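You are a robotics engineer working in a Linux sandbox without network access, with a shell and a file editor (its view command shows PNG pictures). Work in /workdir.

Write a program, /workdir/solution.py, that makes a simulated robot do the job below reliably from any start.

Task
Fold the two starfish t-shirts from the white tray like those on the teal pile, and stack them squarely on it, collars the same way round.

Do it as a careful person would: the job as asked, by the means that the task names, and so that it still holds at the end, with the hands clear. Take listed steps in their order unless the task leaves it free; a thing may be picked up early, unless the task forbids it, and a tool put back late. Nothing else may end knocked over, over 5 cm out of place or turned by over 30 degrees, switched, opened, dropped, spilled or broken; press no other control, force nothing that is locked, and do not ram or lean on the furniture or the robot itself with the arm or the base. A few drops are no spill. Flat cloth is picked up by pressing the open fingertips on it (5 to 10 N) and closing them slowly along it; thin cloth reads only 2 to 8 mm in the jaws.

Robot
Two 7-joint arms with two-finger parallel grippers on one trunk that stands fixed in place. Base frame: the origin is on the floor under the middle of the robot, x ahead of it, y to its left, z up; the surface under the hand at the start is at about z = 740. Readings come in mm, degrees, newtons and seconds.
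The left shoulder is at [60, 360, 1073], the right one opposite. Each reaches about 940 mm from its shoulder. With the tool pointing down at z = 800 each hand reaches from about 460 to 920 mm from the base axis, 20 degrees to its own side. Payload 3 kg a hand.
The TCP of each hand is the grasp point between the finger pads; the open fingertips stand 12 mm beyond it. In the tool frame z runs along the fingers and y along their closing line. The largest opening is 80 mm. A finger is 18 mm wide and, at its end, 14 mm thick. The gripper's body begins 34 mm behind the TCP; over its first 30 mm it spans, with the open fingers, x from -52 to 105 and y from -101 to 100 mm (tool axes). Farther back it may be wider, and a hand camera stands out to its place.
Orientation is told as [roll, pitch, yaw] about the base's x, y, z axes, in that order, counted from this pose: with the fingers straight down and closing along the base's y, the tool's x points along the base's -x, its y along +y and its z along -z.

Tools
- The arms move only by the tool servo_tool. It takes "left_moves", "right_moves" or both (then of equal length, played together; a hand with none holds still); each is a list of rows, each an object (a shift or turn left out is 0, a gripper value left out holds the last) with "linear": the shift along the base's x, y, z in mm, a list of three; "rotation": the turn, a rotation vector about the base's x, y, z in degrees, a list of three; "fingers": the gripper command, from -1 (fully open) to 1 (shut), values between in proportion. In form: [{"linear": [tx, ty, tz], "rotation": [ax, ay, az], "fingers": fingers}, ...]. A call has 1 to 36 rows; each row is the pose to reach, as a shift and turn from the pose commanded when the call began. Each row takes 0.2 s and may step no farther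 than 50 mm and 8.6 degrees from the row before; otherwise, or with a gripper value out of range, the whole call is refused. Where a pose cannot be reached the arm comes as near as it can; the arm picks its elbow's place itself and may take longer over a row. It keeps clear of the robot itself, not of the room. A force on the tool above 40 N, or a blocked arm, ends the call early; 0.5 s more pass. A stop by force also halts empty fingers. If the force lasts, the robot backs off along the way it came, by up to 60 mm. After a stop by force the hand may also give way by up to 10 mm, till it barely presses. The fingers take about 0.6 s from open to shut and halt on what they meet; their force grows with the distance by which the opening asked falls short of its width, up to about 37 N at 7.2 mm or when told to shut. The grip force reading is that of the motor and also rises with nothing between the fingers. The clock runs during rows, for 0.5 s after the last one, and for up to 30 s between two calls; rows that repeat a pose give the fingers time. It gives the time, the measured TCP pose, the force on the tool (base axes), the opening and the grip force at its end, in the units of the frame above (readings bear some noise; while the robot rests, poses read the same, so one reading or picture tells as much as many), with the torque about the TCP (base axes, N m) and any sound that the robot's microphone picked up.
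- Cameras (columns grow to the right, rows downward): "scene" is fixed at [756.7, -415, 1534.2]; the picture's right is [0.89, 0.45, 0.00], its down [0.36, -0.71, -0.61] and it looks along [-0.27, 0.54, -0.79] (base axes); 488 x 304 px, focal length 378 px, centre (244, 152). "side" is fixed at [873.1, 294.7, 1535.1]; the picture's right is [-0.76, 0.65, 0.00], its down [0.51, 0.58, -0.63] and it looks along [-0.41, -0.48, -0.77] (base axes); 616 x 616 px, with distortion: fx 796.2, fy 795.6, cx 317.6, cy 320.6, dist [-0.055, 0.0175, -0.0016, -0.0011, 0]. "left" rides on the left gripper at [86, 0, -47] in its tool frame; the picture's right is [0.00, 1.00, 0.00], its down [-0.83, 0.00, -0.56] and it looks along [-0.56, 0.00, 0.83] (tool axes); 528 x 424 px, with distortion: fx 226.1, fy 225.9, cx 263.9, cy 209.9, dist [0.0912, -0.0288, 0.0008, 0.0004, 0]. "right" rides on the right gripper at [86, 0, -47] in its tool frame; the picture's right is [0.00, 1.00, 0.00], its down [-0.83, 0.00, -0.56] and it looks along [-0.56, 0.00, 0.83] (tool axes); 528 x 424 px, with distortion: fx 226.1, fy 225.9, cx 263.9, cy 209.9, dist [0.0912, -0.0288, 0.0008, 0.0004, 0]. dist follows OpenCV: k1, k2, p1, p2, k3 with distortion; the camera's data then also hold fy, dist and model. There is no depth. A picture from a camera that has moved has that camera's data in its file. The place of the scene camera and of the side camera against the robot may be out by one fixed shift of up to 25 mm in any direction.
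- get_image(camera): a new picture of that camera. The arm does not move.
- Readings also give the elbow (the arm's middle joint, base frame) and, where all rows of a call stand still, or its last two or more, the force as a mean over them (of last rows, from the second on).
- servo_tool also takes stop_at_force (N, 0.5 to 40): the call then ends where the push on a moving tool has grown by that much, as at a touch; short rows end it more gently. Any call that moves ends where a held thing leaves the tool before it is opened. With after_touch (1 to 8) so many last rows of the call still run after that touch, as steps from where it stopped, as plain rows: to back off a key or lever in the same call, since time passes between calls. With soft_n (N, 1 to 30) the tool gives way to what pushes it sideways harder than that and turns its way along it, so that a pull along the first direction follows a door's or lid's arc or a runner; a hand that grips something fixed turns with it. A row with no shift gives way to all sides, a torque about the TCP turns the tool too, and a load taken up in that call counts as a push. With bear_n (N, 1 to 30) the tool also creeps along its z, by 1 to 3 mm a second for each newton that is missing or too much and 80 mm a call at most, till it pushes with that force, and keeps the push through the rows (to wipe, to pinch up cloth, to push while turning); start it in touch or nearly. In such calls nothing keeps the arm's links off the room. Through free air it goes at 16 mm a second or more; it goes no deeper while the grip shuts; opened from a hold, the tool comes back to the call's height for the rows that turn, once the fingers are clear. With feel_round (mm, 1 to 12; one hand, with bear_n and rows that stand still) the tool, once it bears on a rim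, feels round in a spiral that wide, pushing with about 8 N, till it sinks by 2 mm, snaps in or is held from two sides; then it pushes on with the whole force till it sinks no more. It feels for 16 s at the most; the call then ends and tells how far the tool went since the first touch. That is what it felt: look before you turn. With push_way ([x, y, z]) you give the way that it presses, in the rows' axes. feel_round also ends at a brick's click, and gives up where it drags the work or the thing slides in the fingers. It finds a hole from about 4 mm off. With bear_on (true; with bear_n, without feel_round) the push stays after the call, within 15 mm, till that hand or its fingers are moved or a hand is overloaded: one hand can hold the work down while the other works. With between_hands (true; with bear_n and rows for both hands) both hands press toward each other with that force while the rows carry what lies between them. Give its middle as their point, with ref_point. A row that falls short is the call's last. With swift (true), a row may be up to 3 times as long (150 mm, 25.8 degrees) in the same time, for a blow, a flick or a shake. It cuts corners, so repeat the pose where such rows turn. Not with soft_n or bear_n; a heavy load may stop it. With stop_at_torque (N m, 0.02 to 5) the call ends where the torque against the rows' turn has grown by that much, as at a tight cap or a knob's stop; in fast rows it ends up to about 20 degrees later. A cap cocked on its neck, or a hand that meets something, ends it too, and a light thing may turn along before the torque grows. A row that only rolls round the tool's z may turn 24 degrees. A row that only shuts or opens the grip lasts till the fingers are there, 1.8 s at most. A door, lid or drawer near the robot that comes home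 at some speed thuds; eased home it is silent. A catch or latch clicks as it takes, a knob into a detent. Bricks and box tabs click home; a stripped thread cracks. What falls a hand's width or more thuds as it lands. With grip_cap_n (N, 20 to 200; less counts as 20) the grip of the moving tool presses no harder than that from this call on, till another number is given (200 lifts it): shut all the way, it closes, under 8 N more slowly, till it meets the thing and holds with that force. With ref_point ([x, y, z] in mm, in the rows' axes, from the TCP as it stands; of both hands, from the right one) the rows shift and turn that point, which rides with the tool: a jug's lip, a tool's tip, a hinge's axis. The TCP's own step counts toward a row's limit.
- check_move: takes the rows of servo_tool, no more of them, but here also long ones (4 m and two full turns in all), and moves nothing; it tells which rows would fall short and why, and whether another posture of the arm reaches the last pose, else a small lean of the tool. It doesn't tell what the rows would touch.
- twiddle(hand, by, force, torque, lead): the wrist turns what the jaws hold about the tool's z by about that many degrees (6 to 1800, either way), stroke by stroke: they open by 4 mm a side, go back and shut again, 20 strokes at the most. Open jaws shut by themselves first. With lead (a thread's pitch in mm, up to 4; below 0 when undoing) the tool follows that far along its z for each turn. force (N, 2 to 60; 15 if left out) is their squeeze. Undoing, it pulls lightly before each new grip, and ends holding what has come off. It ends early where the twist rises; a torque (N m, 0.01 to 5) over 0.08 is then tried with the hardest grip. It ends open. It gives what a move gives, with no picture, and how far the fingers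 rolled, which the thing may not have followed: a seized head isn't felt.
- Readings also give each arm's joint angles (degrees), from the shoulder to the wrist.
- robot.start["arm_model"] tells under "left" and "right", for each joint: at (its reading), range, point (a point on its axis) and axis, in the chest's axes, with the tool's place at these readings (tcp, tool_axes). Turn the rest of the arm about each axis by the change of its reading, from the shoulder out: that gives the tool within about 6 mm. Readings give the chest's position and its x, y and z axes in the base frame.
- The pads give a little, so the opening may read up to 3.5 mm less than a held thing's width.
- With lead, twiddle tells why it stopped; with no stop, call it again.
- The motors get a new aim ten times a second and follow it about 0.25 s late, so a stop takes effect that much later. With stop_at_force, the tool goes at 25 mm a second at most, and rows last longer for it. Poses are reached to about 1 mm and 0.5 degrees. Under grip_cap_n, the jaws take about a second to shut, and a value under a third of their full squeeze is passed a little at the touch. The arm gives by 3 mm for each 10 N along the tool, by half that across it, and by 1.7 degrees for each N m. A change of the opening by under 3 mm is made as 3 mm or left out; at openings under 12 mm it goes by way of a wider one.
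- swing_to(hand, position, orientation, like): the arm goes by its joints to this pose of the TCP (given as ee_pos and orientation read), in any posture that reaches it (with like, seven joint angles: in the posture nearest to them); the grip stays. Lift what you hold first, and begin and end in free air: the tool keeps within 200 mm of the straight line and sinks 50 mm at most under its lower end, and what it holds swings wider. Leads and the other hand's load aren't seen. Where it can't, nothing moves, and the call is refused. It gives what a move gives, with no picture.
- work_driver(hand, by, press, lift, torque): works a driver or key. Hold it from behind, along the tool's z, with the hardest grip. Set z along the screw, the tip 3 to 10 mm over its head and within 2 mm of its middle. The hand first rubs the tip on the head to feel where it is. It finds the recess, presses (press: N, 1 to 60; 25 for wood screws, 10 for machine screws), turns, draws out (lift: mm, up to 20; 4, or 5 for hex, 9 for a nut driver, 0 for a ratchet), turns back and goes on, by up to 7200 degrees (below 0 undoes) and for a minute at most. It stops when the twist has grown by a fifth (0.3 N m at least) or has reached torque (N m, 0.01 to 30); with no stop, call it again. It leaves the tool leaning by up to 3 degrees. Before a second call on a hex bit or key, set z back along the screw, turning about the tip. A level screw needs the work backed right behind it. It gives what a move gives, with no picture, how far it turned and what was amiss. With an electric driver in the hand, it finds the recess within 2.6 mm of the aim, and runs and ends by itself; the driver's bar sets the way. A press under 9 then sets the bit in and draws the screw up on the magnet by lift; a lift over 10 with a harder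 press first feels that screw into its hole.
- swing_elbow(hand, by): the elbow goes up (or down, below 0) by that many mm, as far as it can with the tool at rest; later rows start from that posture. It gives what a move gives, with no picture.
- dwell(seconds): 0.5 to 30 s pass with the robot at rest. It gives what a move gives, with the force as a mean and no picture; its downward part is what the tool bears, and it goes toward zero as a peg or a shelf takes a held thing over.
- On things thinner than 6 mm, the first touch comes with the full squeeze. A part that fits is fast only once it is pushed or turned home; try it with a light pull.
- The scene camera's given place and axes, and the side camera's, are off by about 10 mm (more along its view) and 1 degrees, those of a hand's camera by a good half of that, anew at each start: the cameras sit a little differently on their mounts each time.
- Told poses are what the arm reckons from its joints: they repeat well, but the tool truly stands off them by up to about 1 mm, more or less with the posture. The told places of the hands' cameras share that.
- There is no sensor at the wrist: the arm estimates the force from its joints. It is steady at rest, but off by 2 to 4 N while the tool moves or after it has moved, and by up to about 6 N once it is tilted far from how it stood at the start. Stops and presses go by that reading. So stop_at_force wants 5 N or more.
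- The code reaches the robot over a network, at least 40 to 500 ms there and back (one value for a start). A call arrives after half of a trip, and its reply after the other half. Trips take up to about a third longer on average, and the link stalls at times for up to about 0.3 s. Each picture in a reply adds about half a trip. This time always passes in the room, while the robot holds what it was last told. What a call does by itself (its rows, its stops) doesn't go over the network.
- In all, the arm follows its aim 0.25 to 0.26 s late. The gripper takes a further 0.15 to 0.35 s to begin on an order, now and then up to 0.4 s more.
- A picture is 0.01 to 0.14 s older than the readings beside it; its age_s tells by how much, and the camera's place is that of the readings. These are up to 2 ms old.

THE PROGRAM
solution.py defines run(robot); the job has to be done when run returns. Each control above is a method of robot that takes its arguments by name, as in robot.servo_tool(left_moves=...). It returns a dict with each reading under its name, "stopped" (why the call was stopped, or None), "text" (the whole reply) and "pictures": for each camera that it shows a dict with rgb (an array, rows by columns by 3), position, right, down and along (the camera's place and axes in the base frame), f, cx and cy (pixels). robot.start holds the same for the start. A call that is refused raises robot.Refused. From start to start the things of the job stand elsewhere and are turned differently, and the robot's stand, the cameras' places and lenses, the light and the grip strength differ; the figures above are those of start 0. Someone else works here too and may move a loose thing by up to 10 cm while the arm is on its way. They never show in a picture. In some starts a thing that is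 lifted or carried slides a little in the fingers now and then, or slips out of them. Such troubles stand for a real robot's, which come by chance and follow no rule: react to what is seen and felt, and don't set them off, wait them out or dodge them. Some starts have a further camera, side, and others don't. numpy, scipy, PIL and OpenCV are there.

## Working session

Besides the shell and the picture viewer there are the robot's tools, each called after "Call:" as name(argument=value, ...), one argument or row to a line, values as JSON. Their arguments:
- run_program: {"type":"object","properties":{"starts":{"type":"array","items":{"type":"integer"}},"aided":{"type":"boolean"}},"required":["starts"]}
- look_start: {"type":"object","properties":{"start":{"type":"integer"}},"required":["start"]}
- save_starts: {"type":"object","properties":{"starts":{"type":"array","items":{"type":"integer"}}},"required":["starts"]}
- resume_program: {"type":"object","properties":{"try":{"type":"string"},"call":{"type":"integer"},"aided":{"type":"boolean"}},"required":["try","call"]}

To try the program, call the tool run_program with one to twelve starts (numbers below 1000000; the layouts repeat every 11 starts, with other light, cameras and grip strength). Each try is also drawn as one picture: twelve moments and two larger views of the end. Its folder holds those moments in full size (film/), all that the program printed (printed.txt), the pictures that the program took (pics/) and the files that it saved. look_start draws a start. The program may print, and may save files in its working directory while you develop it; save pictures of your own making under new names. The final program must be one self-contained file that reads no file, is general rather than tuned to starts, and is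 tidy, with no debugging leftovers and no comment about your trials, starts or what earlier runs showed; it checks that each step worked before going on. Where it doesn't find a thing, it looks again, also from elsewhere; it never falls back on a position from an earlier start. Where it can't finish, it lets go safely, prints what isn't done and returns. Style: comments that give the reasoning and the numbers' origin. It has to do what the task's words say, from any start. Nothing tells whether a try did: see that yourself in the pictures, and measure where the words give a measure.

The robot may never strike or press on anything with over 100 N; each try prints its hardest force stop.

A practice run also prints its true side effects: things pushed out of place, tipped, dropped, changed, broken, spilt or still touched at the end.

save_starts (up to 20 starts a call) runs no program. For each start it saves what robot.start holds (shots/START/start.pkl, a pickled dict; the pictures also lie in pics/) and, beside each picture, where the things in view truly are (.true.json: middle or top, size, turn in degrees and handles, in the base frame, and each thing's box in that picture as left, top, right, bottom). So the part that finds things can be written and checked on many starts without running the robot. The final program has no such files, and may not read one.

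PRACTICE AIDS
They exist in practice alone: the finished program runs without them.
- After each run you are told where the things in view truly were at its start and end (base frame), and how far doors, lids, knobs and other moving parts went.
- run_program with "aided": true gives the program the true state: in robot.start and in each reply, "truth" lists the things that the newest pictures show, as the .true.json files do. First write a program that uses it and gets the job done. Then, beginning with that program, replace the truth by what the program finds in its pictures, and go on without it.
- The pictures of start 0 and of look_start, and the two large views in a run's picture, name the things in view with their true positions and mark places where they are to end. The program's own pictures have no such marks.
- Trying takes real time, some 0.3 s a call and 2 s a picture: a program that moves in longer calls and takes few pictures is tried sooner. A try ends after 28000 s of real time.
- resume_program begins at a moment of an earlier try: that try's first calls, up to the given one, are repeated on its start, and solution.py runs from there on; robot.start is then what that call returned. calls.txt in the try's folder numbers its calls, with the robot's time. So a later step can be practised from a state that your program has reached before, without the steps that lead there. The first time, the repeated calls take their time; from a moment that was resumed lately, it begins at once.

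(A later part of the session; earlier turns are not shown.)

```bash
cd /workdir; for s in 100 101 102 103 104 105 106 107 108 109 110 111; do cmp -s solution.py runs/037_start$s/solution.py && echo "== $s same program"; grep -n -i -E "stop|force|left the" runs/037_start$s/calls.txt | grep -v -i "stop_at_force" | cut -c1-260 | head -8; done; echo; cat runs/037_start101/printed.txt; echo ----; cat runs/037_start111/printed.txt; head -5 runs/037_start101/calls.txt | cut -c1-300
```

```text
== 100 same program
== 101 same program
== 102 same program
== 103 same program
== 104 same program
== 105 same program
== 106 same program
== 107 same program
== 108 same program
== 109 same program
== 110 same program
== 111 same program

Setback: stopped in row 28 (right hand): the force on the tool passed its limit at 40 N (the readings are from after the stop); the commanded pose is now the measured one
While letting go: stopped in row 1 (right hand): the force on the tool passed its limit at 40 N (the readings are from after the stop); the commanded pose is now the measured one
----
Setback: stopped in row 25 (right hand): the force on the tool passed its limit at 40 N (the readings are from after the stop); the commanded pose is now the measured one
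1 1.7 s servo_tool
2 2.0 s get_image
3 3.6 s servo_tool
4 4.0 s get_image
5 7.3 s servo_tool
```

```bash
cd /workdir; sed -n 330,800p solution.py
```

```text
    def apply(self, points):
        return points - 2 * np.maximum(self.beyond(points), 0)[..., None] * self.normal

    def parts(self):
        """Outlines of the part that stays and of the part that is turned over."""
        over = self.beyond(EDGE_POINTS) > 0
        return EDGE_POINTS[~over], self.apply(EDGE_POINTS[over])


def drawn(polygons, middle, cell, size):
    image = np.zeros((size, size), np.uint8)
    for polygon in polygons:
        if len(polygon) > 2:
            corners = ((polygon - middle) / cell + (size - 1) / 2)[:, ::-1]
            cv2.fillPoly(image, [np.rint(corners * 16).astype(np.int32)], 1, shift=4)
    return image


def grid(cell, size):
    return (np.moveaxis(np.indices((size, size)), 0, -1) - (size - 1) / 2) * cell


class Lie:
    """How a shirt lies: the pattern in a frame, with at most one crease. Ripples shrink it a little."""

    def __init__(self, patch, frame, fold):
        self.patch, self.frame, self.fold = patch, frame, fold
        self.creased = fold.beyond(OUTLINE).max() > 0
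        model = drawn(fold.parts(), CENTRE, 5, 132) > 0
        # Drawing widens the model by half a cell, so the silhouette is widened alike.
        real = patch.depth(frame.world(CENTRE + grid(5, 132))) > -2.5
        self.overlap = (model & real).sum() / max((model | real).sum(), patch.area / (5 * frame.scale) ** 2)
        # Shrinking or a crease will always fit a little better, so each has to earn its place.
        self.merit = self.overlap - 5 * (frame.scale - 0.99) ** 2 - 0.02 * self.creased

    def refined(self):
        """The best fit near this one."""
        def lie(x):
            origin = x[:2] - Frame((0, 0), x[2], x[3] / 100).world(CENTRE)
            return Lie(self.patch, Frame(origin, x[2], x[3] / 100), Fold(*x[4:]))

        start = [*self.frame.world(CENTRE), self.frame.angle, 100 * self.frame.scale]
        start += [self.fold.angle, self.fold.offset] * int(self.creased)
        return lie(climb(lambda x: lie(x).merit, start, (10, 10, 4, -3, 4, 10)[:len(start)]))

    def place(self, point):
        return self.frame.world(self.fold.apply(np.asarray(point, float)))

    def stray(self, around, radius):
        """How far the real outline strays from the pattern's around a point of the pattern."""
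        near = EDGE_POINTS[np.linalg.norm(EDGE_POINTS - around, axis=1) < radius]
        return np.percentile(np.abs(self.patch.depth(self.place(near))), 80)

    def pinch_point(self, name, side):
        """Where to take this corner. A hem or a sleeve is taken at the real corner nearby."""
        point = landmark(name, side)
        if name == "shoulder":
            return self.patch.inset(self.place(point), 15)
        outward = self.place(point + 5 * unit(CORNER_WAY[name]) * (side, 1)) - self.place(point)
        return self.patch.tip(unit(outward), self.place(point))[0]

    def exposure(self, name, side):
        """2 if this corner lies free, 1 if it is on the outline but overlaps the rest, else 0."""
        point = landmark(name, side)
        # A shoulder will do with its sleeve tucked in, so it is judged toward the neck.
        # Where the whole shirt lies open, a corner that is drawn out or tucked in can't be mistaken.
        if self.stray(point - (30 * side, -10) if name == "shoulder" else point, 42) > (18 if self.creased else 30):
            return 0
        other = self.fold.parts()[int(self.fold.beyond(point) < 0)].astype(np.float32)
        overlaps = len(other) > 2 and cv2.pointPolygonTest(other, tuple(self.fold.apply(point)), True) > -12
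        return 1 if overlaps else 2

    def is_flat(self):
        """Whether the outline is the pattern's all round. A puckered sleeve does least harm."""
        limits = [((50, 375), 25, 13), (PINCH_AT["shoulder"], 60, 15), (PINCH_AT["hem"], 60, 11), (PINCH_AT["sleeve"], 60, 21)]
        return self.overlap > 0.95 and all(self.stray((side * across, along), radius) < limit
                                           for (across, along), radius, limit in limits for side in (1, -1))

    def print_up(self):
        """Whether the part that isn't turned over lies print up. Creased shapes may hide the print."""
        near = np.linalg.norm(self.patch.print_points - self.place(STARFISH), axis=1) < 90
        showing = near.sum() * CELL ** 2 > 150
        return showing != (self.fold.beyond(STARFISH) > 0)


class Matcher:
    """Finds how a shirt lies by comparing its silhouette with every once-folded pattern."""

    def __init__(self):
        # Creases that turn over more than half are the same shapes seen from the other side.
        folds = [Fold(a, o) for a in range(0, 360, 6) for o in range(0, 250, 14)]
        self.folds = [Fold()] + [f for f in folds if f.beyond(OUTLINE).max() > 25]
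        self.middles = [CENTRE + grid(10, 66)[drawn(f.parts(), CENTRE, 10, 66) > 0].mean(0) for f in self.folds]
        self.shapes = np.array([drawn(f.parts(), m, 10, 60).ravel() for f, m in zip(self.folds, self.middles)], np.float32)

    def match(self, patch):
        # With the centroids laid together, only the turn and the crease are left to try.
        angles, scale = np.arange(0, 360, 5), 0.97
        real = [patch.depth(Frame(patch.middle, a, scale).world(grid(10, 60))).ravel() > -5 for a in angles]
        real = np.array(real, np.float32)
        common = self.shapes @ real.T
        overlap = common / (self.shapes.sum(1)[:, None] + real.sum(1) - common)
        guesses = [(0, overlap[0].argmax())]
        for _ in range(6):
            guesses.append(np.unravel_index(overlap.argmax(), overlap.shape))
            overlap[:, np.abs(wrap(angles - angles[guesses[-1][1]])) < 18] = 0
        lies = []
        for k, a in guesses:
            origin = patch.middle - Frame((0, 0), angles[a], scale).world(self.middles[k])
            lies.append(Lie(patch, Frame(origin, angles[a], scale), self.folds[k]).refined())
        return max(lies, key=lambda lie: lie.merit)


# ---------------------------------------------------------------- the arms

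SHOULDER = {"left": np.array([60.0, 360.0, 1073.0]), "right": np.array([60.0, -360.0, 1073.0])}
STRAIGHT_DOWN = Rotation.from_matrix(np.diag([-1.0, 1.0, -1.0]))
CAMERA = np.array([86.0, 0.0, -47.0])  # in the tool frame
HEEL = [(-52, -100, -34), (-52, 100, -34)]  # the corners of the gripper's body on the side without the camera
BRISK, SWIFT = 45, 110  # mm a row; the limits are 50, and 150 for swift rows
HOVER = TABLE + 95
FIRM = 1.6  # in the jaws, one panel of a shirt reads less than this and both read 2 mm or more


def pose(point, z, yaw, tilt=(0, 0)):
    """A hand's pose as one vector. The tilt points where the fingertips lean; its length is the angle."""
    return np.array([*point, z, yaw, *tilt], float)


def at_height(stance, z):
    """A stance is a dict with the pose of one hand or of both."""
    return {hand: pose(p[:2], z, p[3], p[4:]) for hand, p in stance.items()}


def abreast(left, right, z, line, splay=0):
    """Both hands on a line that heads from the right one to the left one.

    The jaws close across the line, the cameras face outward, and the bodies lean apart by splay.
    """
    return {"left": pose(left, z, line - 180, -splay * way(line)), "right": pose(right, z, line, splay * way(line))}


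def spanning(middle, span, z, line=90, splay=0):
    return abreast(middle + span / 2 * way(line), middle - span / 2 * way(line), z, line, splay)


def line_of(left, right):
    return 90 + wrap(heading(left - right) - 90)


def leaning(tilt):
    return Rotation.from_rotvec([tilt[1], -tilt[0], 0], degrees=True)


def attitude(p):
    return leaning(p[4:]) * Rotation.from_euler("z", p[3], degrees=True) * STRAIGHT_DOWN


def fingertips(gap):
    """Their corners, in the tool frame."""
    return [(x, y, 12) for x in (-9, 9) for y in (-gap / 2 - 14, gap / 2 + 14)]


def depth_of(corners, hand, p):
    """How far below the TCP the lowest of these corners of the hand is."""
    return -attitude(within_reach(hand, p)).apply(corners)[:, 2].min()


def camera_over(spot, height, yaw):
    """The pose that holds the right hand's camera over a spot, looking down but for 12 degrees."""
    shoulder = SHOULDER["right"][:2]
    spot = shoulder + min(distance(spot, shoulder), 660) * unit(spot - shoulder)  # the arm's reach up there
    p = pose(spot, TABLE + height, yaw, -22 * way(yaw))
    p[:3] -= attitude(p).apply(CAMERA)
    return p


def bearing(hand, point):
    return heading(point[:2] - SHOULDER[hand][:2])


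def in_roll_range(hand, point, yaw, period=360):
    """The like yaw nearest to the middle of the last joint's range, so that no move winds it up."""
    middle = bearing(hand, point) + (-45 if hand == "left" else 45)
    return middle + wrap(yaw - middle, period)


def flange_and_wrist(hand, position, tilt):
    """From the arm's model: the last joint is 207 mm behind the TCP, the wrist 88 mm beside it."""
    angle = np.radians(np.linalg.norm(tilt))
    fingers = np.array([*np.sin(angle) * unit(tilt), -np.cos(angle)])
    flange = position - 207 * fingers
    outward = flange - SHOULDER[hand]
    return flange, flange - 88 * unit(outward - (outward @ fingers) * fingers)


def within_reach(hand, p):
    """The pose, leaned just enough to bring the wrist 240 to 702 mm from the shoulder."""
    def span(tilt):
        return distance(flange_and_wrist(hand, p[:3], tilt)[1], SHOULDER[hand])

    tilt, step = p[4:], way(bearing(hand, p)) * (1 if span(p[4:]) > 400 else -1)
    for _ in range(70):
        if 240 <= span(tilt) <= 702:
            break
        tilt = tilt + step
    return pose(p[:2], p[2], p[3], tilt)


def balls(hand, p):
    """Centres and radii of balls that cover an arm with its elbow up (links of 327 and 393 mm)."""
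    shoulder = SHOULDER[hand]
    flange, wrist = flange_and_wrist(hand, p[:3], p[4:])
    span, ahead = min(distance(wrist, shoulder), 719), unit(wrist - shoulder)
    foot = (327 ** 2 - 393 ** 2 + span ** 2) / (2 * span)
    elbow = shoulder + foot * ahead + np.sqrt(max(327 ** 2 - foot ** 2, 0)) * unit((0, 0, 1) - ahead[2] * ahead)
    axle = 45 * unit(np.cross(flange - p[:3], flange - wrist))
    tool = p[:3] + attitude(p).apply([(0, 0, -120), (0, -70, -65), (0, 70, -65), (-20, 0, -70), (82, 0, -55)])
    links = [(shoulder, elbow, 85), (elbow, wrist, 75), (wrist - axle, wrist + axle, 70), (flange, tool[0], 55),
             (tool[1], tool[2], 35), (tool[3], tool[4], 32), (p[:3], tool[0], 22)]
    return np.vstack([np.linspace(a, b, 9) for a, b, _ in links]), np.repeat([r for _, _, r in links], 9)


def clearance(rows):
    """The least distance between the two arms over these rows."""
    arms = [(balls("left", row["left"]), balls("right", row["right"])) for row in rows]
    return min((cdist(a, b) - a_radii[:, None] - b_radii).min() for (a, a_radii), (b, b_radii) in arms)


class Arms:
    """Moves the hands through stances and checks that they got there."""

    def __init__(self, robot):
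        self.robot = robot
        self.shut = set()
        self.read(robot.start)

    def read(self, reply):
        self.reply, self.stance = reply, {}
        for hand in HANDS:
            position = np.array(reply[hand + "_ee_pos"], float)
            turn = Rotation.from_euler("xyz", reply[hand + "_orientation"], degrees=True)
            fingers = turn.apply((0, 0, -1))
            tilt = np.degrees(np.arccos(np.clip(-fingers[2], -1, 1))) * unit(fingers[:2])
            yaw = heading((leaning(tilt).inv() * turn).apply((1, 0, 0)))
            self.stance[hand] = pose(position[:2], position[2], in_roll_range(hand, position, yaw), tilt)

    def holds(self, hand):
        return hand in self.shut and self.reply[hand + "_finger_gap"] > 0.7  # empty jaws read 0, cloth 2 or more

    def plan(self, stances, step):
        """Rows for both hands, from where they are through the stances."""
        turn = max(8, step / 5.5)
        now, rows = self.stance, []
        for stance in stances:
            goal = {**now, **stance}
            count = int(max(distance(now[h][:3], goal[h][:3]) for h in HANDS) / step) + 1
            while True:
                leg = [{h: within_reach(h, now[h] + t * (goal[h] - now[h])) for h in HANDS}
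                       for t in np.linspace(0, 1, count + 1)]
                steepest = max((attitude(b[h]) * attitude(a[h]).inv()).magnitude()
                               for a, b in zip(leg, leg[1:]) for h in HANDS)
                if np.degrees(steepest) < turn or count > 60:
                    break
                count = max(count + 1, int(count * np.degrees(steepest) / turn))
            rows, now = rows + leg[1:], goal
        return rows

    def moves(self, rows, hands):
        """Rows in servo_tool's form."""
        def move(here, there):
            turn = attitude(there) * attitude(here).inv()
            return {"linear": (there - here)[:3].tolist(), "rotation": turn.as_rotvec(degrees=True).tolist()}

        return {h + "_moves": [move(self.stance[h], row[h]) for row in rows] for h in hands}

    def call(self, moves, **options):
        """One servo call. True if it ended at the force that it was to stop at."""
        try:
            self.read(self.robot.servo_tool(**moves, **options))
        except self.robot.Refused as refusal:
            raise Setback(f"a move was refused: {refusal}")
        stopped = self.reply["stopped"]
        if stopped and not ("stop_at_force" in options and "as much as was asked" in stopped):
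            raise Setback(stopped)
        for hand in self.shut:
            if not self.holds(hand):
                raise Setback(f"the {hand} hand is empty")
        return bool(stopped)

    def move(self, *stances, step=BRISK, gaps=None, **options):
        """Go through the stances. Gaps, by hand, are set on the way."""
        hands = [h for h in HANDS if any(h in stance for stance in stances)]
        rows = self.plan(stances, step)
        if step > BRISK:
            options["swift"] = True
        for first in range(0, len(rows), 36):
            part = rows[first:first + 36]
            moves = self.moves(part, hands)
            for hand, gap in (gaps or {}).items():
                moves[hand + "_moves"][0]["fingers"] = 1 - gap / 40
            if self.call(moves, **options):
                return
            if max(distance(self.stance[h][:3], part[-1][h][:3]) for h in hands) > 20:
                raise Setback("a hand fell short of its aim")

    def route(self, goal, aside):
        """Stances to the goal that keep the arms apart: together if they can, else in turn."""
        singly = [{hand: p} for hand, p in goal.items()]
        routes = [[goal], singly, singly[::-1]]
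        routes += [[{h: aside[h] for h in hands}] + route for hands in (["right"], ["left"], HANDS) for route in routes]
        # Where they stand close at either end, no route can do better than that.
        wanted = min(60, clearance([self.stance, self.plan([goal], SWIFT)[-1]]) - 3)
        found = []
        for route in routes:
            found.append(clearance(self.plan(route, BRISK)))
            if found[-1] > wanted:
                break
        return routes[int(np.argmax(found))]

    def can(self, stances):
        """Whether both the model of the arms and the robot itself allow this path."""
        rows = self.plan(stances, SWIFT)[:36]
        if clearance(rows) < 0:
            return False
        try:
            return "every row is in reach" in self.robot.check_move(**self.moves(rows, HANDS))["text"]
        except self.robot.Refused:
            return False

    def wound_up(self):
        """Where two joints come into line, they creep against each other: 1 and 3, or 5 and 7."""
        angles = {hand: np.abs(self.reply[hand + "_joint angles"]) for hand in HANDS}
        return [hand for hand in HANDS if angles[hand][2] > 60 or angles[hand][4] > 90]

    def unwind(self, hand, p):
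        """Go to this pose in the plain posture, elbow up, that the model of the arms assumes."""
        mirror = -1 if hand == "left" else 1
        like = mirror * np.array([bearing(hand, p), 0, 0, 0, 0, 0, bearing(hand, p) - p[3]]) + (0, 0, 0, 120, 0, 60, 0)
        orientation = (attitude(p) * STRAIGHT_DOWN.inv()).as_euler("xyz", degrees=True)
        try:
            self.read(self.robot.swing_to(hand=hand, position=p[:3].tolist(), orientation=orientation.tolist(), like=like.tolist()))
        except self.robot.Refused as refusal:
            print("The arm stays as it is:", refusal)

    def grip(self, hands, least=FIRM, still_rows=0, **options):
        """Shut the jaws in place, and tell whether all have hold of something thicker than the least.

        Rows that stand still first give bear_n the time to press.
        """
        self.call({h + "_moves": [{}] * still_rows + [{"fingers": 1}] for h in hands}, **options)
        self.shut |= {h for h in hands if self.reply[h + "_finger_gap"] > least}
        return self.shut >= set(hands)

    def release(self, hands, gap):
        self.shut -= set(hands)
        self.call({h + "_moves": [{"fingers": 1 - gap / 40}] for h in hands})

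    def shifted(self, hands, shift):
        return {h: self.stance[h] + (*shift, 0, 0, 0) for h in hands}


# ---------------------------------------------------------------- the job

WORK_X = 510.0  # a shirt centred here has hem and collar within both arms' reach
HALF_BODY, HALF_WIDTH = 143.0, 87.0  # of an open shirt and of a folded one: those on the pile are 180 wide
LOOK_HEIGHT = 480.0  # from here a hand camera sees a whole open shirt past its fingers
HEAP_AREA = 30000.0  # a crumpled shirt covers 20000 mm2, an open one 123000
TRAILER = 130.0  # a packet drawn by its folded edge turns about a point this far behind the pinch
PILE_AT_HAND = Frame((450, -372), 0)  # the left hand reaches over all of it here
PILE_ASIDE = Frame((450, -670), 0)  # clear of an open shirt and of the hand at its sleeve
TURNING_POINT = np.array([560.0, -134.0])  # leaves a packet beside the pile at hand, and on the grey table
PATIENCE = 2000.0  # seconds after which no shirt is opened out anew: three times what the job should take


def require(condition, trouble):
    if not condition:
        raise Setback(trouble)


class Lay:
    """A shirt is lifted by two points till it hangs free, pulled straight, and trailed onto the table.

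    It hangs so deep and is to lie about the middle. The hands stand on the line, and end at
    the far side (toward 1) or at the near side (-1). Each stroke is a place for them on the
    way down: how far past that end, how high, and how much the fingertips lean onward.
    """

    def __init__(self, middle, depth, toward, line=90, strokes=((0, 25, 0),)):
        self.depth, self.top, self.line, self.strokes = depth, TABLE + depth + 22, line, strokes
        self.course = toward * way(line - 90)
        self.start, self.end = middle - (depth / 2 + 70) * self.course, middle + (depth / 2 - 5) * self.course

    def rise(self, left, right, splay=0):
        """High up, the arms cross unless the hands stand side by side, so they turn while still low."""
        middle, line = (left + right) / 2, line_of(left, right)
        return [spanning(middle[:2] + t ** 1.5 * (self.start - middle[:2]), distance(left, right),
                         middle[2] + t * (self.top - middle[2]), line + min(t / 0.55, 1) * (self.line - line),
                         splay * min(2 - 2 * t, 1))
                for t in (0, 0.1, 0.25, 0.4, 0.55, 0.75, 1)]

    def descent(self, span):
        """Along faster than down, so that the low edge always trails and can't tuck under."""
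        def stance(past, height, lean):
            upright = spanning(self.end + past * self.course, span - 15, TABLE + height, self.line)
            return {hand: pose(p[:2], p[2], p[3], lean * self.course) for hand, p in upright.items()}

        return [stance(*stroke) for stroke in self.strokes]


class Job:
    def __init__(self, robot):
        self.robot, self.arms, self.matcher = robot, Arms(robot), Matcher()
        self.camera_shift = np.zeros(3)
        self.edge, self.work = 150.0, np.array([WORK_X, -120.0])  # until the table has been seen
        self.tray_home = self.pile_home = self.pile = self.pile_in_top = self.approached = None
        self.cloth = None  # the patch last seen
        self.spots, self.folded, self.stacked = {}, set(), []
        self.shakes = 0

    # ---- getting about and looking

    @property
    def aside(self):
        """Where each hand waits, out of the other's way."""
        return {"left": pose((410, self.work[1] + 330), 975, -45), "right": pose((520, self.work[1] - 340), 1020, 60)}

    def travel(self, goal, gap=None):
        """Through free air; a hand that has no goal goes aside."""
        wound_up = self.arms.wound_up()
        if wound_up:
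            with suppress(Setback):  # a wound-up arm may not get all the way
                self.arms.move(*self.arms.route(self.aside, self.aside), step=SWIFT)
            for hand in wound_up:
                self.arms.unwind(hand, self.aside[hand])
        route = self.arms.route({**self.aside, **goal}, self.aside)
        self.arms.move(*route, step=SWIFT, gaps=dict.fromkeys(goal, gap))

    def picture(self):
        picture = dict(self.robot.get_image(camera="right")["pictures"]["right"])
        picture["axes"] = np.array([picture[name] for name in ("right", "down", "along")], float)
        picture["position"] = np.array(picture["position"], float) - self.camera_shift @ picture["axes"]
        return picture

    def look(self, spot, height=LOOK_HEIGHT, yaw=0):
        spot = np.minimum(spot, (np.inf, self.work[1] + 110))  # farther left, the other arm waits
        self.travel({"right": camera_over(spot, height, yaw)}, gap=80)
        return self.picture()

    def search(self, what, spot, detect, height=LOOK_HEIGHT):
        """Look for a thing where it should be, then all over the table."""
        for place in [spot] + [(x, y) for x in (480, 700) for y in (-150, -500, -850)]:
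            found = detect(self.look(place, height))
            if found is not None:
                return found
            height = LOOK_HEIGHT
        raise Stuck(f"the {what} can't be found")

    def find(self, colour, spot, plane, height=LOOK_HEIGHT, convex=False):
        """A garment's patch, seen whole and from above."""
        def detect(picture):
            return TopView(picture, plane).patch(colour, self.edge + 150, convex)  # the blue gift tray lies beyond

        patch = self.search(f"{colour} shirt", spot, detect, height)
        if patch.cut_off or distance(patch.middle, spot) > height / 3:
            patch = self.search(f"{colour} shirt", patch.middle, detect, height)
        self.cloth, self.spots[colour] = patch, patch.middle
        return patch

    def find_packet(self, colour, spot, plane):
        return Packet(self.find(colour, spot, plane, plane - TABLE + 310, convex=True))
```

```bash
cd /workdir; sed -n 800,1267p solution.py
```

```text
        return Packet(self.find(colour, spot, plane, plane - TABLE + 310, convex=True))

    def tray_in(self, picture):
        return TopView(picture, TRAY_RIM).tray(self.edge + 100)

    def find_work_place(self):
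        self.edge = self.search("table's edge", self.work, lambda picture: TopView(picture, TABLE).table_edge())
        # An open shirt is 460 wide. Where that is too far right for the left arm, it laps onto the wooden table.
        y = min(self.edge - 245, -120)
        self.work = np.array([WORK_X, y if y > -225 else self.edge - 165])

    def survey(self):
        """Correct the camera's given place by two views of the tray, and choose the place to work."""
        self.find_work_place()
        spot = self.search("tray", self.work - (50, 0), self.tray_in).origin
        pictures = [self.look(spot, yaw=yaw) for yaw in (150, 0)]
        total = np.zeros(3)
        for _ in range(2):
            trays = [self.tray_in(picture) for picture in pictures]
            require(all(trays), "the tray isn't seen from both sides")
            # The error across the view turns with the hand and the tray doesn't; that along it shows in the size.
            turned = (pictures[0]["axes"] - pictures[1]["axes"])[:2, :2].T
            too_near = (pictures[0]["position"][2] - TRAY_RIM) * (2 / (trays[0].scale + trays[1].scale) - 1)
            shift = np.array([*np.linalg.solve(turned, trays[0].origin - trays[1].origin), too_near])
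            total += shift
            for picture in pictures:
                picture["position"] -= shift @ picture["axes"]
        require(np.linalg.norm(total[:2]) < 22 and abs(trays[0].angle - trays[1].angle) < 2, "the tray moved between two views")
        self.camera_shift += total
        self.find_work_place()

    # ---- handling

    def let_go(self):
        """Set down whatever is held, open both hands, and lift them above everything on the table."""
        def set_down():  # at the work place, clear of the pile and of the table's edge
            middle = np.mean([arms.stance[hand][:2] for hand in held], axis=0)
            there = arms.shifted(held, (*(self.work + (110, 70) - middle), 0))
            arms.move(*arms.route({**self.aside, **at_height(there, TABLE + 420)}, self.aside))
            arms.move(at_height(there, HOVER))

        def lift():
            arms.move({hand: pose(p[:2], max(p[2], TABLE + 190), p[3], p[4:]) for hand, p in arms.stance.items()})

        arms = self.arms
        held = [hand for hand in HANDS if arms.holds(hand) and arms.stance[hand][2] > HOVER + 40]
        arms.shut.clear()
        for step in [set_down] * bool(held) + [lambda: arms.release(HANDS, 40), lift]:
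            try:
                step()
            except Setback as trouble:
                print("While letting go:", trouble)

    def persist(self, tries, step):
        """Do a step, and do it again after a setback. Tells whether it was done."""
        for _ in range(tries):
            try:
                step()
                return True
            except (Setback, Stuck) as trouble:
                print("Setback:", trouble)
                self.let_go()
                if isinstance(trouble, Stuck):
                    break
        return False

    def pinch(self, stance, gap=30, thickness=8, ground=TABLE, least=FIRM):
        """From above the stance: press the open fingertips on the cloth, and shut them.

        A hand that gets less than the least between its jaws tries again, farther in, wider and harder.
        """
        for extra, force in ((0, 7), (6, 9), (11, 10)):
            low = {}
            for hand, p in at_height(stance, ground + 12).items():
                point = p[:2] + extra * unit(self.cloth.middle - p[:2])
                low[hand] = pose(point, ground + thickness + depth_of(fingertips(gap + extra), hand, p), p[3], p[4:])
            self.arms.move(low, gaps=dict.fromkeys(stance, gap + extra))
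            if self.arms.grip(stance, least, still_rows=4 if thickness < 10 else 6, bear_n=force):
                return
            stance = {hand: p for hand, p in stance.items() if hand not in self.arms.shut}
            self.arms.move(self.arms.shifted(stance, (0, 0, 20)))
            self.arms.release(stance, gap)
        raise Setback("the fingers get no hold on the cloth")

    def pinch_for(self, paths, gap=30, **options):
        """Pinch where the first two-handed path that the arms can follow begins. Gives the rest of it, or None."""
        for path in paths:
            above = at_height(path[0], HOVER)
            if self.arms.can(self.arms.route(above, self.aside) + path):
                self.travel(above, gap)
                self.pinch(above, gap, **options)
                return path[1:]
        return None

    def put_down(self, hands, gap, *shifts):
        self.arms.release(hands, gap)
        self.arms.move(*[self.arms.shifted(hands, shift) for shift in shifts])

    # ---- the tray

    def slide_tray(self, away):
        """Slide the tray by its right wall to the far side of the table, or back to where it stood."""
        def hand(frame):
            return {"right": pose(frame.world((2 - TRAY_SIZE[0] / 2, 95)), TRAY_RIM - 13, frame.angle)}

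        parked = Frame((885, self.edge - 470), -90)
        tray = self.search("tray", self.work - (50, 0) if away else parked.origin, self.tray_in)
        home = self.tray_home or tray
        # The lane leads round the shirt that lies beside the tray, and keeps off the pile.
        lane = [home, Frame((home.origin[0], self.edge - 450), home.angle), Frame((660, self.edge - 500), -45), parked]
        lane = lane if away else lane[::-1]
        passed = np.argmin([distance(frame.origin, tray.origin) for frame in lane[:-1]])
        self.travel(at_height(hand(tray), TABLE + 160), gap=44)
        self.arms.move(hand(tray))
        require(self.arms.grip(["right"]), "the tray's wall isn't between the fingers")
        self.tray_home = home
        self.arms.move(*[hand(frame) for frame in lane[passed + 1:]])
        self.put_down(["right"], 40, (0, 0, 130))
        tray, goal = self.search("tray", lane[-1].origin, self.tray_in), lane[-1]
        require(distance(tray.origin, goal.origin) < 28 and abs(tray.angle - goal.angle) < 10, "the tray isn't where it was slid")

    # ---- opening a shirt out

    def draw_out(self, colour, spot):
        """Lift a heap by a thin grab at its top, and lay it down as a rope with its low end to the left."""
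        patch = self.find(colour, spot, TABLE + 50)
        spot = patch.inset(patch.middle + 25 * way(140 * self.shakes), patch.depth(patch.points).max() - 10)
        # Far out the hand leans, which would bring a camera on its near side down to the tray's rim.
        yaw = bearing("right", spot) + 180 * (distance(spot, SHOULDER["right"][:2]) > 760)
        above = {"right": pose(spot, TABLE + 170, yaw)}
        self.travel(above, gap=40)
        for z in (85, 62, 40) if patch.area < HEAP_AREA else ():  # a heap stands about 100 mm high
            self.arms.move(at_height(above, TABLE + z))
            if self.arms.grip(["right"]):
                break
            self.arms.release(["right"], 40)
        else:
            self.pinch(above, thickness=14)
        path = [pose(spot + 0.25 * (self.work - spot), TABLE + 330, 0.7 * yaw)]
        path += [pose(self.work + (0, y), TABLE + z, 45) for y, z in ((130, 490), (100, 340), (-50, 160), (-230, 55))]
        self.arms.move(*[{"right": p} for p in path])
        self.put_down(["right"], 50, (0, -40, 110))

    def shake_out(self, colour, patch):
        """Hang the shirt by one corner: its lowest point is then another corner, for the other hand."""
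        def above(hand, tip, inward):  # the jaws close along the way inward
            return {hand: pose(tip, HOVER, in_roll_range(hand, tip, heading(inward) - 90, 180))}

        self.shakes += 1  # each shake takes hold somewhere else
        tips = [patch.tip(way(angle)) for angle in range(0, 360, 30)]
        tips = [tip for tip in tips if distance(tip[0], SHOULDER["left"][:2]) < 790 and tip[0][0] > 300]
        if patch.area < HEAP_AREA or not tips:
            self.draw_out(colour, patch.middle)
            tip = self.find(colour, self.work, TABLE + 8).tip(way(90))
        else:
            tip = max(tips, key=lambda tip: distance(tip[0], patch.middle) + 30 * way(140 * self.shakes) @ tip[1])
        stance = above("left", *tip)
        self.travel(stance, gap=30)
        self.pinch(stance, thickness=12)
        # The longest hang, from a hem corner to the far sleeve, is 480 mm. Its end is trailed onto the table.
        spot = self.work - (0, 60)
        path = [pose(spot + (0, y), TABLE + z, -90) for y, z in ((0, 530), (25, 400), (260, 250))]
        self.arms.move(at_height(stance, TABLE + 140), *[{"left": p} for p in path])
        self.arms.move({"right": camera_over(spot - (0, 80), 400, 60)}, step=SWIFT, gaps={"right": 80})
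        self.cloth = tail = TopView(self.picture(), TABLE + 8).patch(colour, spot[1] + 260)
        require(tail is not None, "the hanging shirt's end isn't seen")
        stance = above("right", *tail.tip(way(-90)))
        require(clearance(self.arms.plan([stance], BRISK)) > 20, "the shirt hangs too short for the other hand")
        self.arms.move(stance, step=SWIFT, gaps={"right": 30})
        self.pinch(stance, thickness=12)
        lay = Lay(self.work + (10, 30), 295, 1)
        self.arms.move(*lay.rise(*(self.arms.stance[h][:3] for h in HANDS))[2:])
        self.stretch_and_lay(lay, 430)  # the distance of the farthest two pinches

    def stretch_and_lay(self, lay, longest):
        def span():
            return distance(self.arms.stance["left"][:3], self.arms.stance["right"][:3])

        self.arms.move(spanning(lay.start, max(longest, span()), lay.top, lay.line), step=4, stop_at_force=5)
        self.arms.move(*lay.descent(span()))
        self.put_down(HANDS, 30, (0, 0, 80))

    def ways_to_hang(self, lie, hung_by):
        """Pairs of corners for the left and right hand, best first, each with its lay.

        Hung by its shoulders, each in the proper hand, a shirt comes to lie face down with the collar
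        away. By its hem it does so too: that frees a tucked collar, but tucks the sleeves in, so the
        shoulders come next. Hung by one side, it is laid aslant, turned toward where the proper hands
        can take it. hung_by names the corners of the lays so far.
        """
        proper = -1 if lie.print_up() else 1
        # The collar sags between the hands and lands tucked under; a low stroke back and forth rolls it out.
        by_shoulders = Lay(self.work - (15, 0), 335, 1, strokes=((5, 30, 0), (-58, 23, 22), (13, 23, 22)))
        by_hem = Lay(self.work - (10, 0), 367, -1)
        ends = [[(("shoulder", side), ("shoulder", -side), by_shoulders), (("hem", side), ("hem", -side), by_hem)]
                for side in (proper, -proper)]
        sides = [(*[(top, side), ("hem", side)][::order], Lay(self.work + (10, 20), depth, 1, 90 + 20 * side * proper))
                 for order in (1, -1) for top, depth in (("sleeve", 395), ("shoulder", 355)) for side in (1, -1)]

        def exposure(hang):
            return min(lie.exposure(*corner) for corner in hang[:2])

        due = ends[0][0] if hung_by[-1:] == [{"hem"}] else ends[0][1] if hung_by[-2:] == [{"shoulder"}] * 2 else None
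        return sorted(filter(exposure, ends[0] + sides + ends[1]), key=lambda hang: (hang is due, exposure(hang)), reverse=True)

    def hang_and_lay(self, lie, hangs):
        """Lay the shirt out anew by the first pair of corners that can be taken, and name them. None if none can."""
        for *corners, lay in hangs:
            left, right = (np.array([*lie.pinch_point(*corner), TABLE + 15]) for corner in corners)
            # Beyond these the arms would cross, the hands would lean too far, or they would meet.
            reaches = [distance(point[:2], SHOULDER[h][:2]) for h, point in zip(HANDS, (left, right))]
            if not (-15 < line_of(left, right) < 205 and 270 < min(reaches) and max(reaches) < 830 and distance(left, right) > 150):
                continue
            path = self.pinch_for(lay.rise(left, right, splay) for splay in (0, 8, 14))
            if path:
                self.arms.move(*path)
                self.stretch_and_lay(lay, distance(*(landmark(*corner) for corner in corners)) + 50)
                return {name for name, _ in corners}
        return None

    def in_place(self, lie):
        """Whether the shirt lies face down, collar away, where both hands can fold it."""
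        return (not lie.print_up() and abs(lie.frame.angle) < 10
                and distance(lie.frame.world(CENTRE), self.work + (30, 0)) < 45)

    def spread(self, colour, spot):
        """Open the shirt out until it is ready to fold. Gives its axis and its patch."""
        hung_by = []
        for _ in range(14):
            if self.arms.reply["time_s"] > PATIENCE:
                raise Stuck(f"the {colour} shirt takes too long")
            patch, spot = self.find(colour, spot, TABLE + 5), self.work
            lie = self.matcher.match(patch)
            flat = Lie(patch, lie.frame, Fold()).refined()
            if self.in_place(flat) and flat.is_flat():
                with suppress(Setback):  # one that lies too much askew is laid again
                    return self.body_frame(Frame(flat.frame.origin, flat.frame.angle), patch, (HALF_BODY, HALF_BODY)), patch
            # A loose fit misplaces the corners. Then, or where laying gets nowhere, shake it out afresh.
            corners = lie.overlap > 0.86 and len(hung_by) < 9 and self.hang_and_lay(lie, self.ways_to_hang(lie, hung_by))
            if corners:
                hung_by.append(corners)
            else:
                self.shake_out(colour, patch)
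                hung_by = []
        raise Setback(f"the {colour} shirt doesn't lie flat")

    # ---- folding

    def fold_over(self, starts, ends, stances, arch, end_height, gap=30, **pinch_options):
        """Pinch two points and carry them over to their ends along flattened half circles.

        The hands are held as in the first of the stances in which the arms can do that.
        """
        starts, ends = np.array(starts), np.array(ends)
        radii = np.linalg.norm(ends - starts, axis=1) / 2

        def on_arc(stance, angle):
            t = (1 - np.cos(angle)) / 2
            heights = TABLE + 16 + t * (end_height - 16) + arch * radii * np.sin(angle)
            return {h: pose(point, z, stance[h][3], stance[h][4:])
                    for h, point, z in zip(HANDS, starts + t * (ends - starts), heights)}

        angles = np.linspace(0, np.pi, 9 if radii.max() < 140 else 13)
        paths = ([on_arc(stance, angle) for angle in angles] for stance in stances)
        path = self.pinch_for(paths, gap, **pinch_options)
        require(path, "the hands can't reach this fold")
        self.arms.move(*path)
        # Leaving toward the free edge smooths the flap down, where leaving straight up may lift it.
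        onward = 15 * unit((ends - starts).sum(0))
        self.put_down(HANDS, gap, (*onward, 20), (*onward, 85))

    def fold_side(self, frame, patch, side):
        """Turn one side over onto the back, by its hem corner and its sleeve's tip."""
        hem = patch.ends(frame, [125 * side])[0, 0]
        corner = np.array([(side * patch.sides(frame, [hem + 18])).max() - 13, hem + 16])
        sleeve = frame.local(patch.tip(side * frame.left + 0.3 * frame.along)[0]) * (side, 1)
        # Each is mirrored in the crease, but short by the cloth that the bend and the pinch take up.
        ends = [(2 * HALF_WIDTH - point[0] + slack, point[1]) for point, slack in ((corner, 4), (sleeve, 24))]
        starts, ends = (frame.world(np.array(points) * (side, 1)) for points in ((corner, sleeve), ends))
        # Both cameras face the robot: rolling the right wrist round would swing its elbow against the left arm.
        stances = [{h: pose((0, 0), 0, frame.angle, lean * splay * frame.along) for h, lean in zip(HANDS, (1, -1))}
                   for splay in (6, 0, 11)]
        # One panel will bear a flap, and pinching again would draw the shirt askew.
        self.fold_over(starts, ends, stances, arch=0.75, end_height=26, least=1.1)

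    def fold_in_half(self, frame, patch):
        """Bring the shoulders over to the hem, which turns the print up."""
        top = frame.local(patch.points)[:, 1].max()
        hem = np.median(patch.ends(frame, (-50, 0, 50))[:, 0])
        middles = patch.sides(frame, (top - 55, hem + 25)).mean(1)
        starts, ends = [], []
        for across in (64, -64):  # the hands' bodies allow no less
            along = patch.ends(frame, [middles[0] + across])[0, 1] - 16
            starts.append(frame.world((middles[0] + across, along)))
            # The collar's tips end just past the hem, which makes the packet as long as those on the pile.
            ends.append(frame.world((middles[1] + across, hem + top - along + 7)))
        stances = [spanning(frame.origin, 0, 0, frame.angle + 90, splay) for splay in (14, 17, 20)]
        self.fold_over(starts, ends, stances, arch=0.6, end_height=36, gap=38, thickness=14)

    def body_frame(self, frame, patch, half_widths):
        """The shirt's axis from the hem up, given how far right and left of it its sides should be.

        Each fold draws the whole shirt along a little, so this is found anew, and checked.
        """
        frame = Frame(frame.world((0, np.median(patch.ends(frame, (-50, 0, 50))[:, 0]))), frame.angle)
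        frame = patch.midline(frame, np.linspace(30, 174, 9))
        frame = Frame(frame.world(((half_widths[0] - half_widths[1]) / 2, 0)), frame.angle)
        errors = patch.sides(frame, np.linspace(25, 325, 16)) * (-1, 1) - half_widths
        errors[8:, np.array(half_widths) > HALF_WIDTH] = 0  # there an open side has its sleeve
        require(np.abs(errors).max() < 19 and frame.local(patch.points)[:, 1].max() > 355, "a side isn't folded straight")
        return frame

    def fold(self, colour, spot):
        frame, patch = self.spread(colour, spot)
        for side, half_widths in ((1, (HALF_BODY, HALF_WIDTH)), (-1, (HALF_WIDTH, HALF_WIDTH))):
            self.fold_side(frame, patch, side)
            patch = self.find(colour, self.work, TABLE + 7)
            frame = self.body_frame(frame, patch, half_widths)
        self.fold_in_half(frame, patch)

    # ---- stacking

    def pile_top(self):
        return TABLE + 40 + 22 * len(self.stacked)

    def find_pile(self, spot):
        """The teal shirts' frame. Once they are covered, it goes with the shirt that lies on them."""
        if self.stacked:
            top = self.find_packet(self.stacked[-1], spot, self.pile_top() - 5).frame
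            self.pile = Frame(top.world(self.pile_in_top.origin), top.angle + self.pile_in_top.angle)
        else:
            top = self.find_packet("teal", spot, self.pile_top() - 5)
            require(top.printed, "the pile's collar can't be told")
            self.pile = top.frame
        return self.pile

    def slide_pile(self, goal):
        """Push the pile by its side to this frame. Two fingertips set wide apart steer it along a gentle curve."""
        def hand(frame, short=0, up=0):
            # Shirts on the pile stand higher than the fingers are long, so then the hand leans away from them.
            # That lifts the fingertips' front corners: above the middle of the lowest shirt's round edge, they jam it.
            push, lean = side * frame.left, 19 if self.stacked else 0
            point = frame.origin - (90 + 9 + lean / 6 + short) * push
            p = pose(point, TABLE + 18, frame.angle + 90, lean * push)
            # The hand keeps its height to 2 mm. Pushing to the left, its heel is over the pile.
            p[2] = TABLE + 2.7 + up + max(depth_of(fingertips(80), "right", p), 40 * (side > 0) + depth_of(HEEL, "right", p))
            return {"right": p}

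        pile = self.find_pile(self.pile.origin if self.pile else (450, self.edge - 900))
        side, length = np.sign(goal.origin[1] - pile.origin[1]), distance(goal.origin, pile.origin)
        if length < 30:
            self.pile_home = self.pile_home or pile
            return
        curve = CubicHermiteSpline((0, side * length)[::int(side)], *(
            [getattr(frame, name) for frame in (pile, goal)][::int(side)] for name in ("origin", "left")))
        lane = [Frame(curve(s), heading(curve(s, 1)) - 90) for s in np.linspace(0, side * length, 13)]
        self.travel(hand(pile, 20, 175), gap=80)
        # This slanting glance may mislead, so it doesn't count against two looks from above that agree.
        top = TopView(self.picture(), self.pile_top() - 5).patch(["teal", *self.stacked][-1], pile.origin[1] + 200, convex=True)
        confirmed, self.approached = self.approached and distance(self.approached.origin, pile.origin) < 10, pile
        require(confirmed or top and np.percentile(self.cloth.depth(top.points), 10) > -18, "the pile was moved meanwhile")
        self.pile_home, self.approached = self.pile_home or pile, None
        self.arms.move(hand(pile, 20, 8))  # a brisk descent overshoots, so it ends short
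        self.arms.move(hand(pile, 16), *[hand(frame) for frame in lane], step=25)
        self.arms.move(hand(goal, 15, 22), hand(goal, 25, 175))
        pile = self.find_pile(goal.origin)
        require(distance(pile.origin, goal.origin) < 25 and abs(wrap(pile.angle - goal.angle)) < 10, "the pile isn't where it was pushed")

    def turn_round(self, packet):
        """Pinch the folded edge and draw the packet like a trailer: ahead, then round till the collar points away."""
        def hitch(axle, course, z=TABLE + 24):
            # The fingertips lean back toward the packet, so that its edge leaves them flat.
            return {"right": pose(axle + TRAILER * way(course), z, course + 90, -12 * way(course))}

        course = wrap(packet.frame.angle + 180)
        # The inner finger lands 34 mm inside the edge and the outer one beside it, so all layers are taken.
        axle = packet.frame.world((0, 10 + TRAILER - packet.length / 2))
        self.travel(hitch(axle, course, HOVER + 20), gap=44)
        self.pinch(hitch(axle, course), gap=44, thickness=16)
        ahead = heading(TURNING_POINT - axle)
        # The last 20 degrees are beyond the wrist, and are left to the two-handed carry.
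        self.arms.move(hitch(axle, course), hitch(axle, ahead),
                       *[hitch(TURNING_POINT, angle) for angle in np.linspace(ahead, -160, 13)], step=30)
        self.put_down(["right"], 45, (*30 * way(-160), 60), (*30 * way(-160), 120))

    def lay_on_pile(self, packet):
        """Hang the packet by the corners of its folded edge, and trail it onto the pile from the collar end."""
        def path(splay):
            fold, top = 10 - packet.length / 2, self.pile_top()
            # The folded edge comes to lie 20 mm past the fingers. A packet that seems short may yet fall open.
            end = 20 - (packet.length + PACKET_SIZE[1]) / 4
            places = ((packet.frame, fold, TABLE + 16), (packet.frame, fold + 20, TABLE + 90), (packet.frame, fold + 120, top + 205),
                      (self.pile, end + 196, top + 205), (self.pile, end, top + 25))
            return [spanning(frame.world((0, along)), 132, z, frame.angle + 90, splay) for frame, along, z in places]

        carry = self.pinch_for(map(path, (14, 17, 20)), gap=44, thickness=16)
        require(carry, "the hands can't carry the shirt to the pile")
        self.arms.move(*carry[:-1], step=35)  # the pause after this lets it stop swinging
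        self.arms.move(carry[-1], step=30)
        self.put_down(HANDS, 40, (*-20 * self.pile.along, 30), (*-20 * self.pile.along, 100))

    def take_off(self, colour):
        """If the shirt lies on the pile or against it, carry it away. A thin pinch leaves the shirt below."""
        patch = self.find(colour, self.spots[colour], self.pile_top())
        if np.abs(self.pile.local(patch.points)).max(1).min() > 150:  # room for the hand that pushes the pile
            return
        spot = patch.inset(patch.middle, patch.depth(patch.points).max() - 10)
        above = {"right": pose(spot, self.pile_top() + 130, bearing("right", spot))}
        self.travel(above, gap=30)
        self.arms.move(at_height(above, TABLE + 14), stop_at_force=5)  # the heap's height is unknown
        self.pinch(above, ground=self.arms.stance["right"][2] - 22)
        self.arms.move(at_height(above, self.pile_top() + 420))
        self.let_go()
        self.spots[colour] = self.work

    def neat_packet(self, colour, spot):
        """The folded shirt on the table. Its collar may lie turned back: that falls open in the carry."""
        packet = self.find_packet(colour, spot, TABLE + 16)
        if not packet.is_neat(short_by=18):
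            self.folded.discard(colour)
            raise Setback(f"the {colour} shirt isn't folded neatly")
        return packet

    def fold_and_stack(self, colour):
        if colour not in self.folded:
            if self.pile and self.pile.origin[1] > PILE_ASIDE.origin[1] + 50:
                if colour in self.spots:
                    self.take_off(colour)
                self.slide_pile(PILE_ASIDE)
            self.fold(colour, self.spots.get(colour, self.work + (300, -80)))
            self.folded.add(colour)
            self.spots[colour] = self.work - (75, 0)
        packet = self.neat_packet(colour, self.spots[colour])
        if abs(packet.frame.angle) > 45:
            self.turn_round(packet)
            packet = self.neat_packet(colour, TURNING_POINT - (40, 15))
        self.slide_pile(PILE_AT_HAND)
        self.lay_on_pile(self.neat_packet(colour, packet.frame.origin))
        self.folded.discard(colour)
        packet = self.find_packet(colour, self.pile.origin, self.pile_top() + 17)
        require(packet.is_neat() and packet.shows_collar() and packet.sticks_out(colour) < 15,
                f"the {colour} shirt doesn't lie neatly on the pile")
        require(packet.offset(self.pile) < 22 and packet.covers(["teal", *self.stacked]),
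                f"the {colour} shirt doesn't lie squarely on the pile")
        self.pile_in_top = Frame(packet.frame.local(self.pile.origin), self.pile.angle - packet.frame.angle)
        self.stacked.append(colour)

    def check_stack(self):
        """Look at the stack where it is to stay, and take the hands clear."""
        top = self.find_packet(self.stacked[-1], self.pile.origin, self.pile_top() - 5)
        self.travel({})
        require(top.shows_collar() and top.covers(["teal", *self.stacked]), "the stack has shifted")


def run(robot):
    job = Job(robot)
    # The blue shirt comes first: it lies on the table, where the other one is to be opened out.
    steps = [("look over the table", 3, job.survey),
             ("slide the tray aside", 3, lambda: job.slide_tray(away=True)),
             ("fold and stack the blue shirt", 7, lambda: job.fold_and_stack("blue")),
             ("fold and stack the orange shirt", 7, lambda: job.fold_and_stack("orange")),
             ("push the pile back", 5, lambda: job.slide_pile(job.pile_home)),
             ("slide the tray back", 3, lambda: job.slide_tray(away=False)),
             ("find the stack square", 2, job.check_stack)]
    for done, (_, tries, step) in enumerate(steps):
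        if not job.persist(tries, step):
            print("Not done:", "; ".join(name for name, _, _ in steps[done:]))
            return
```

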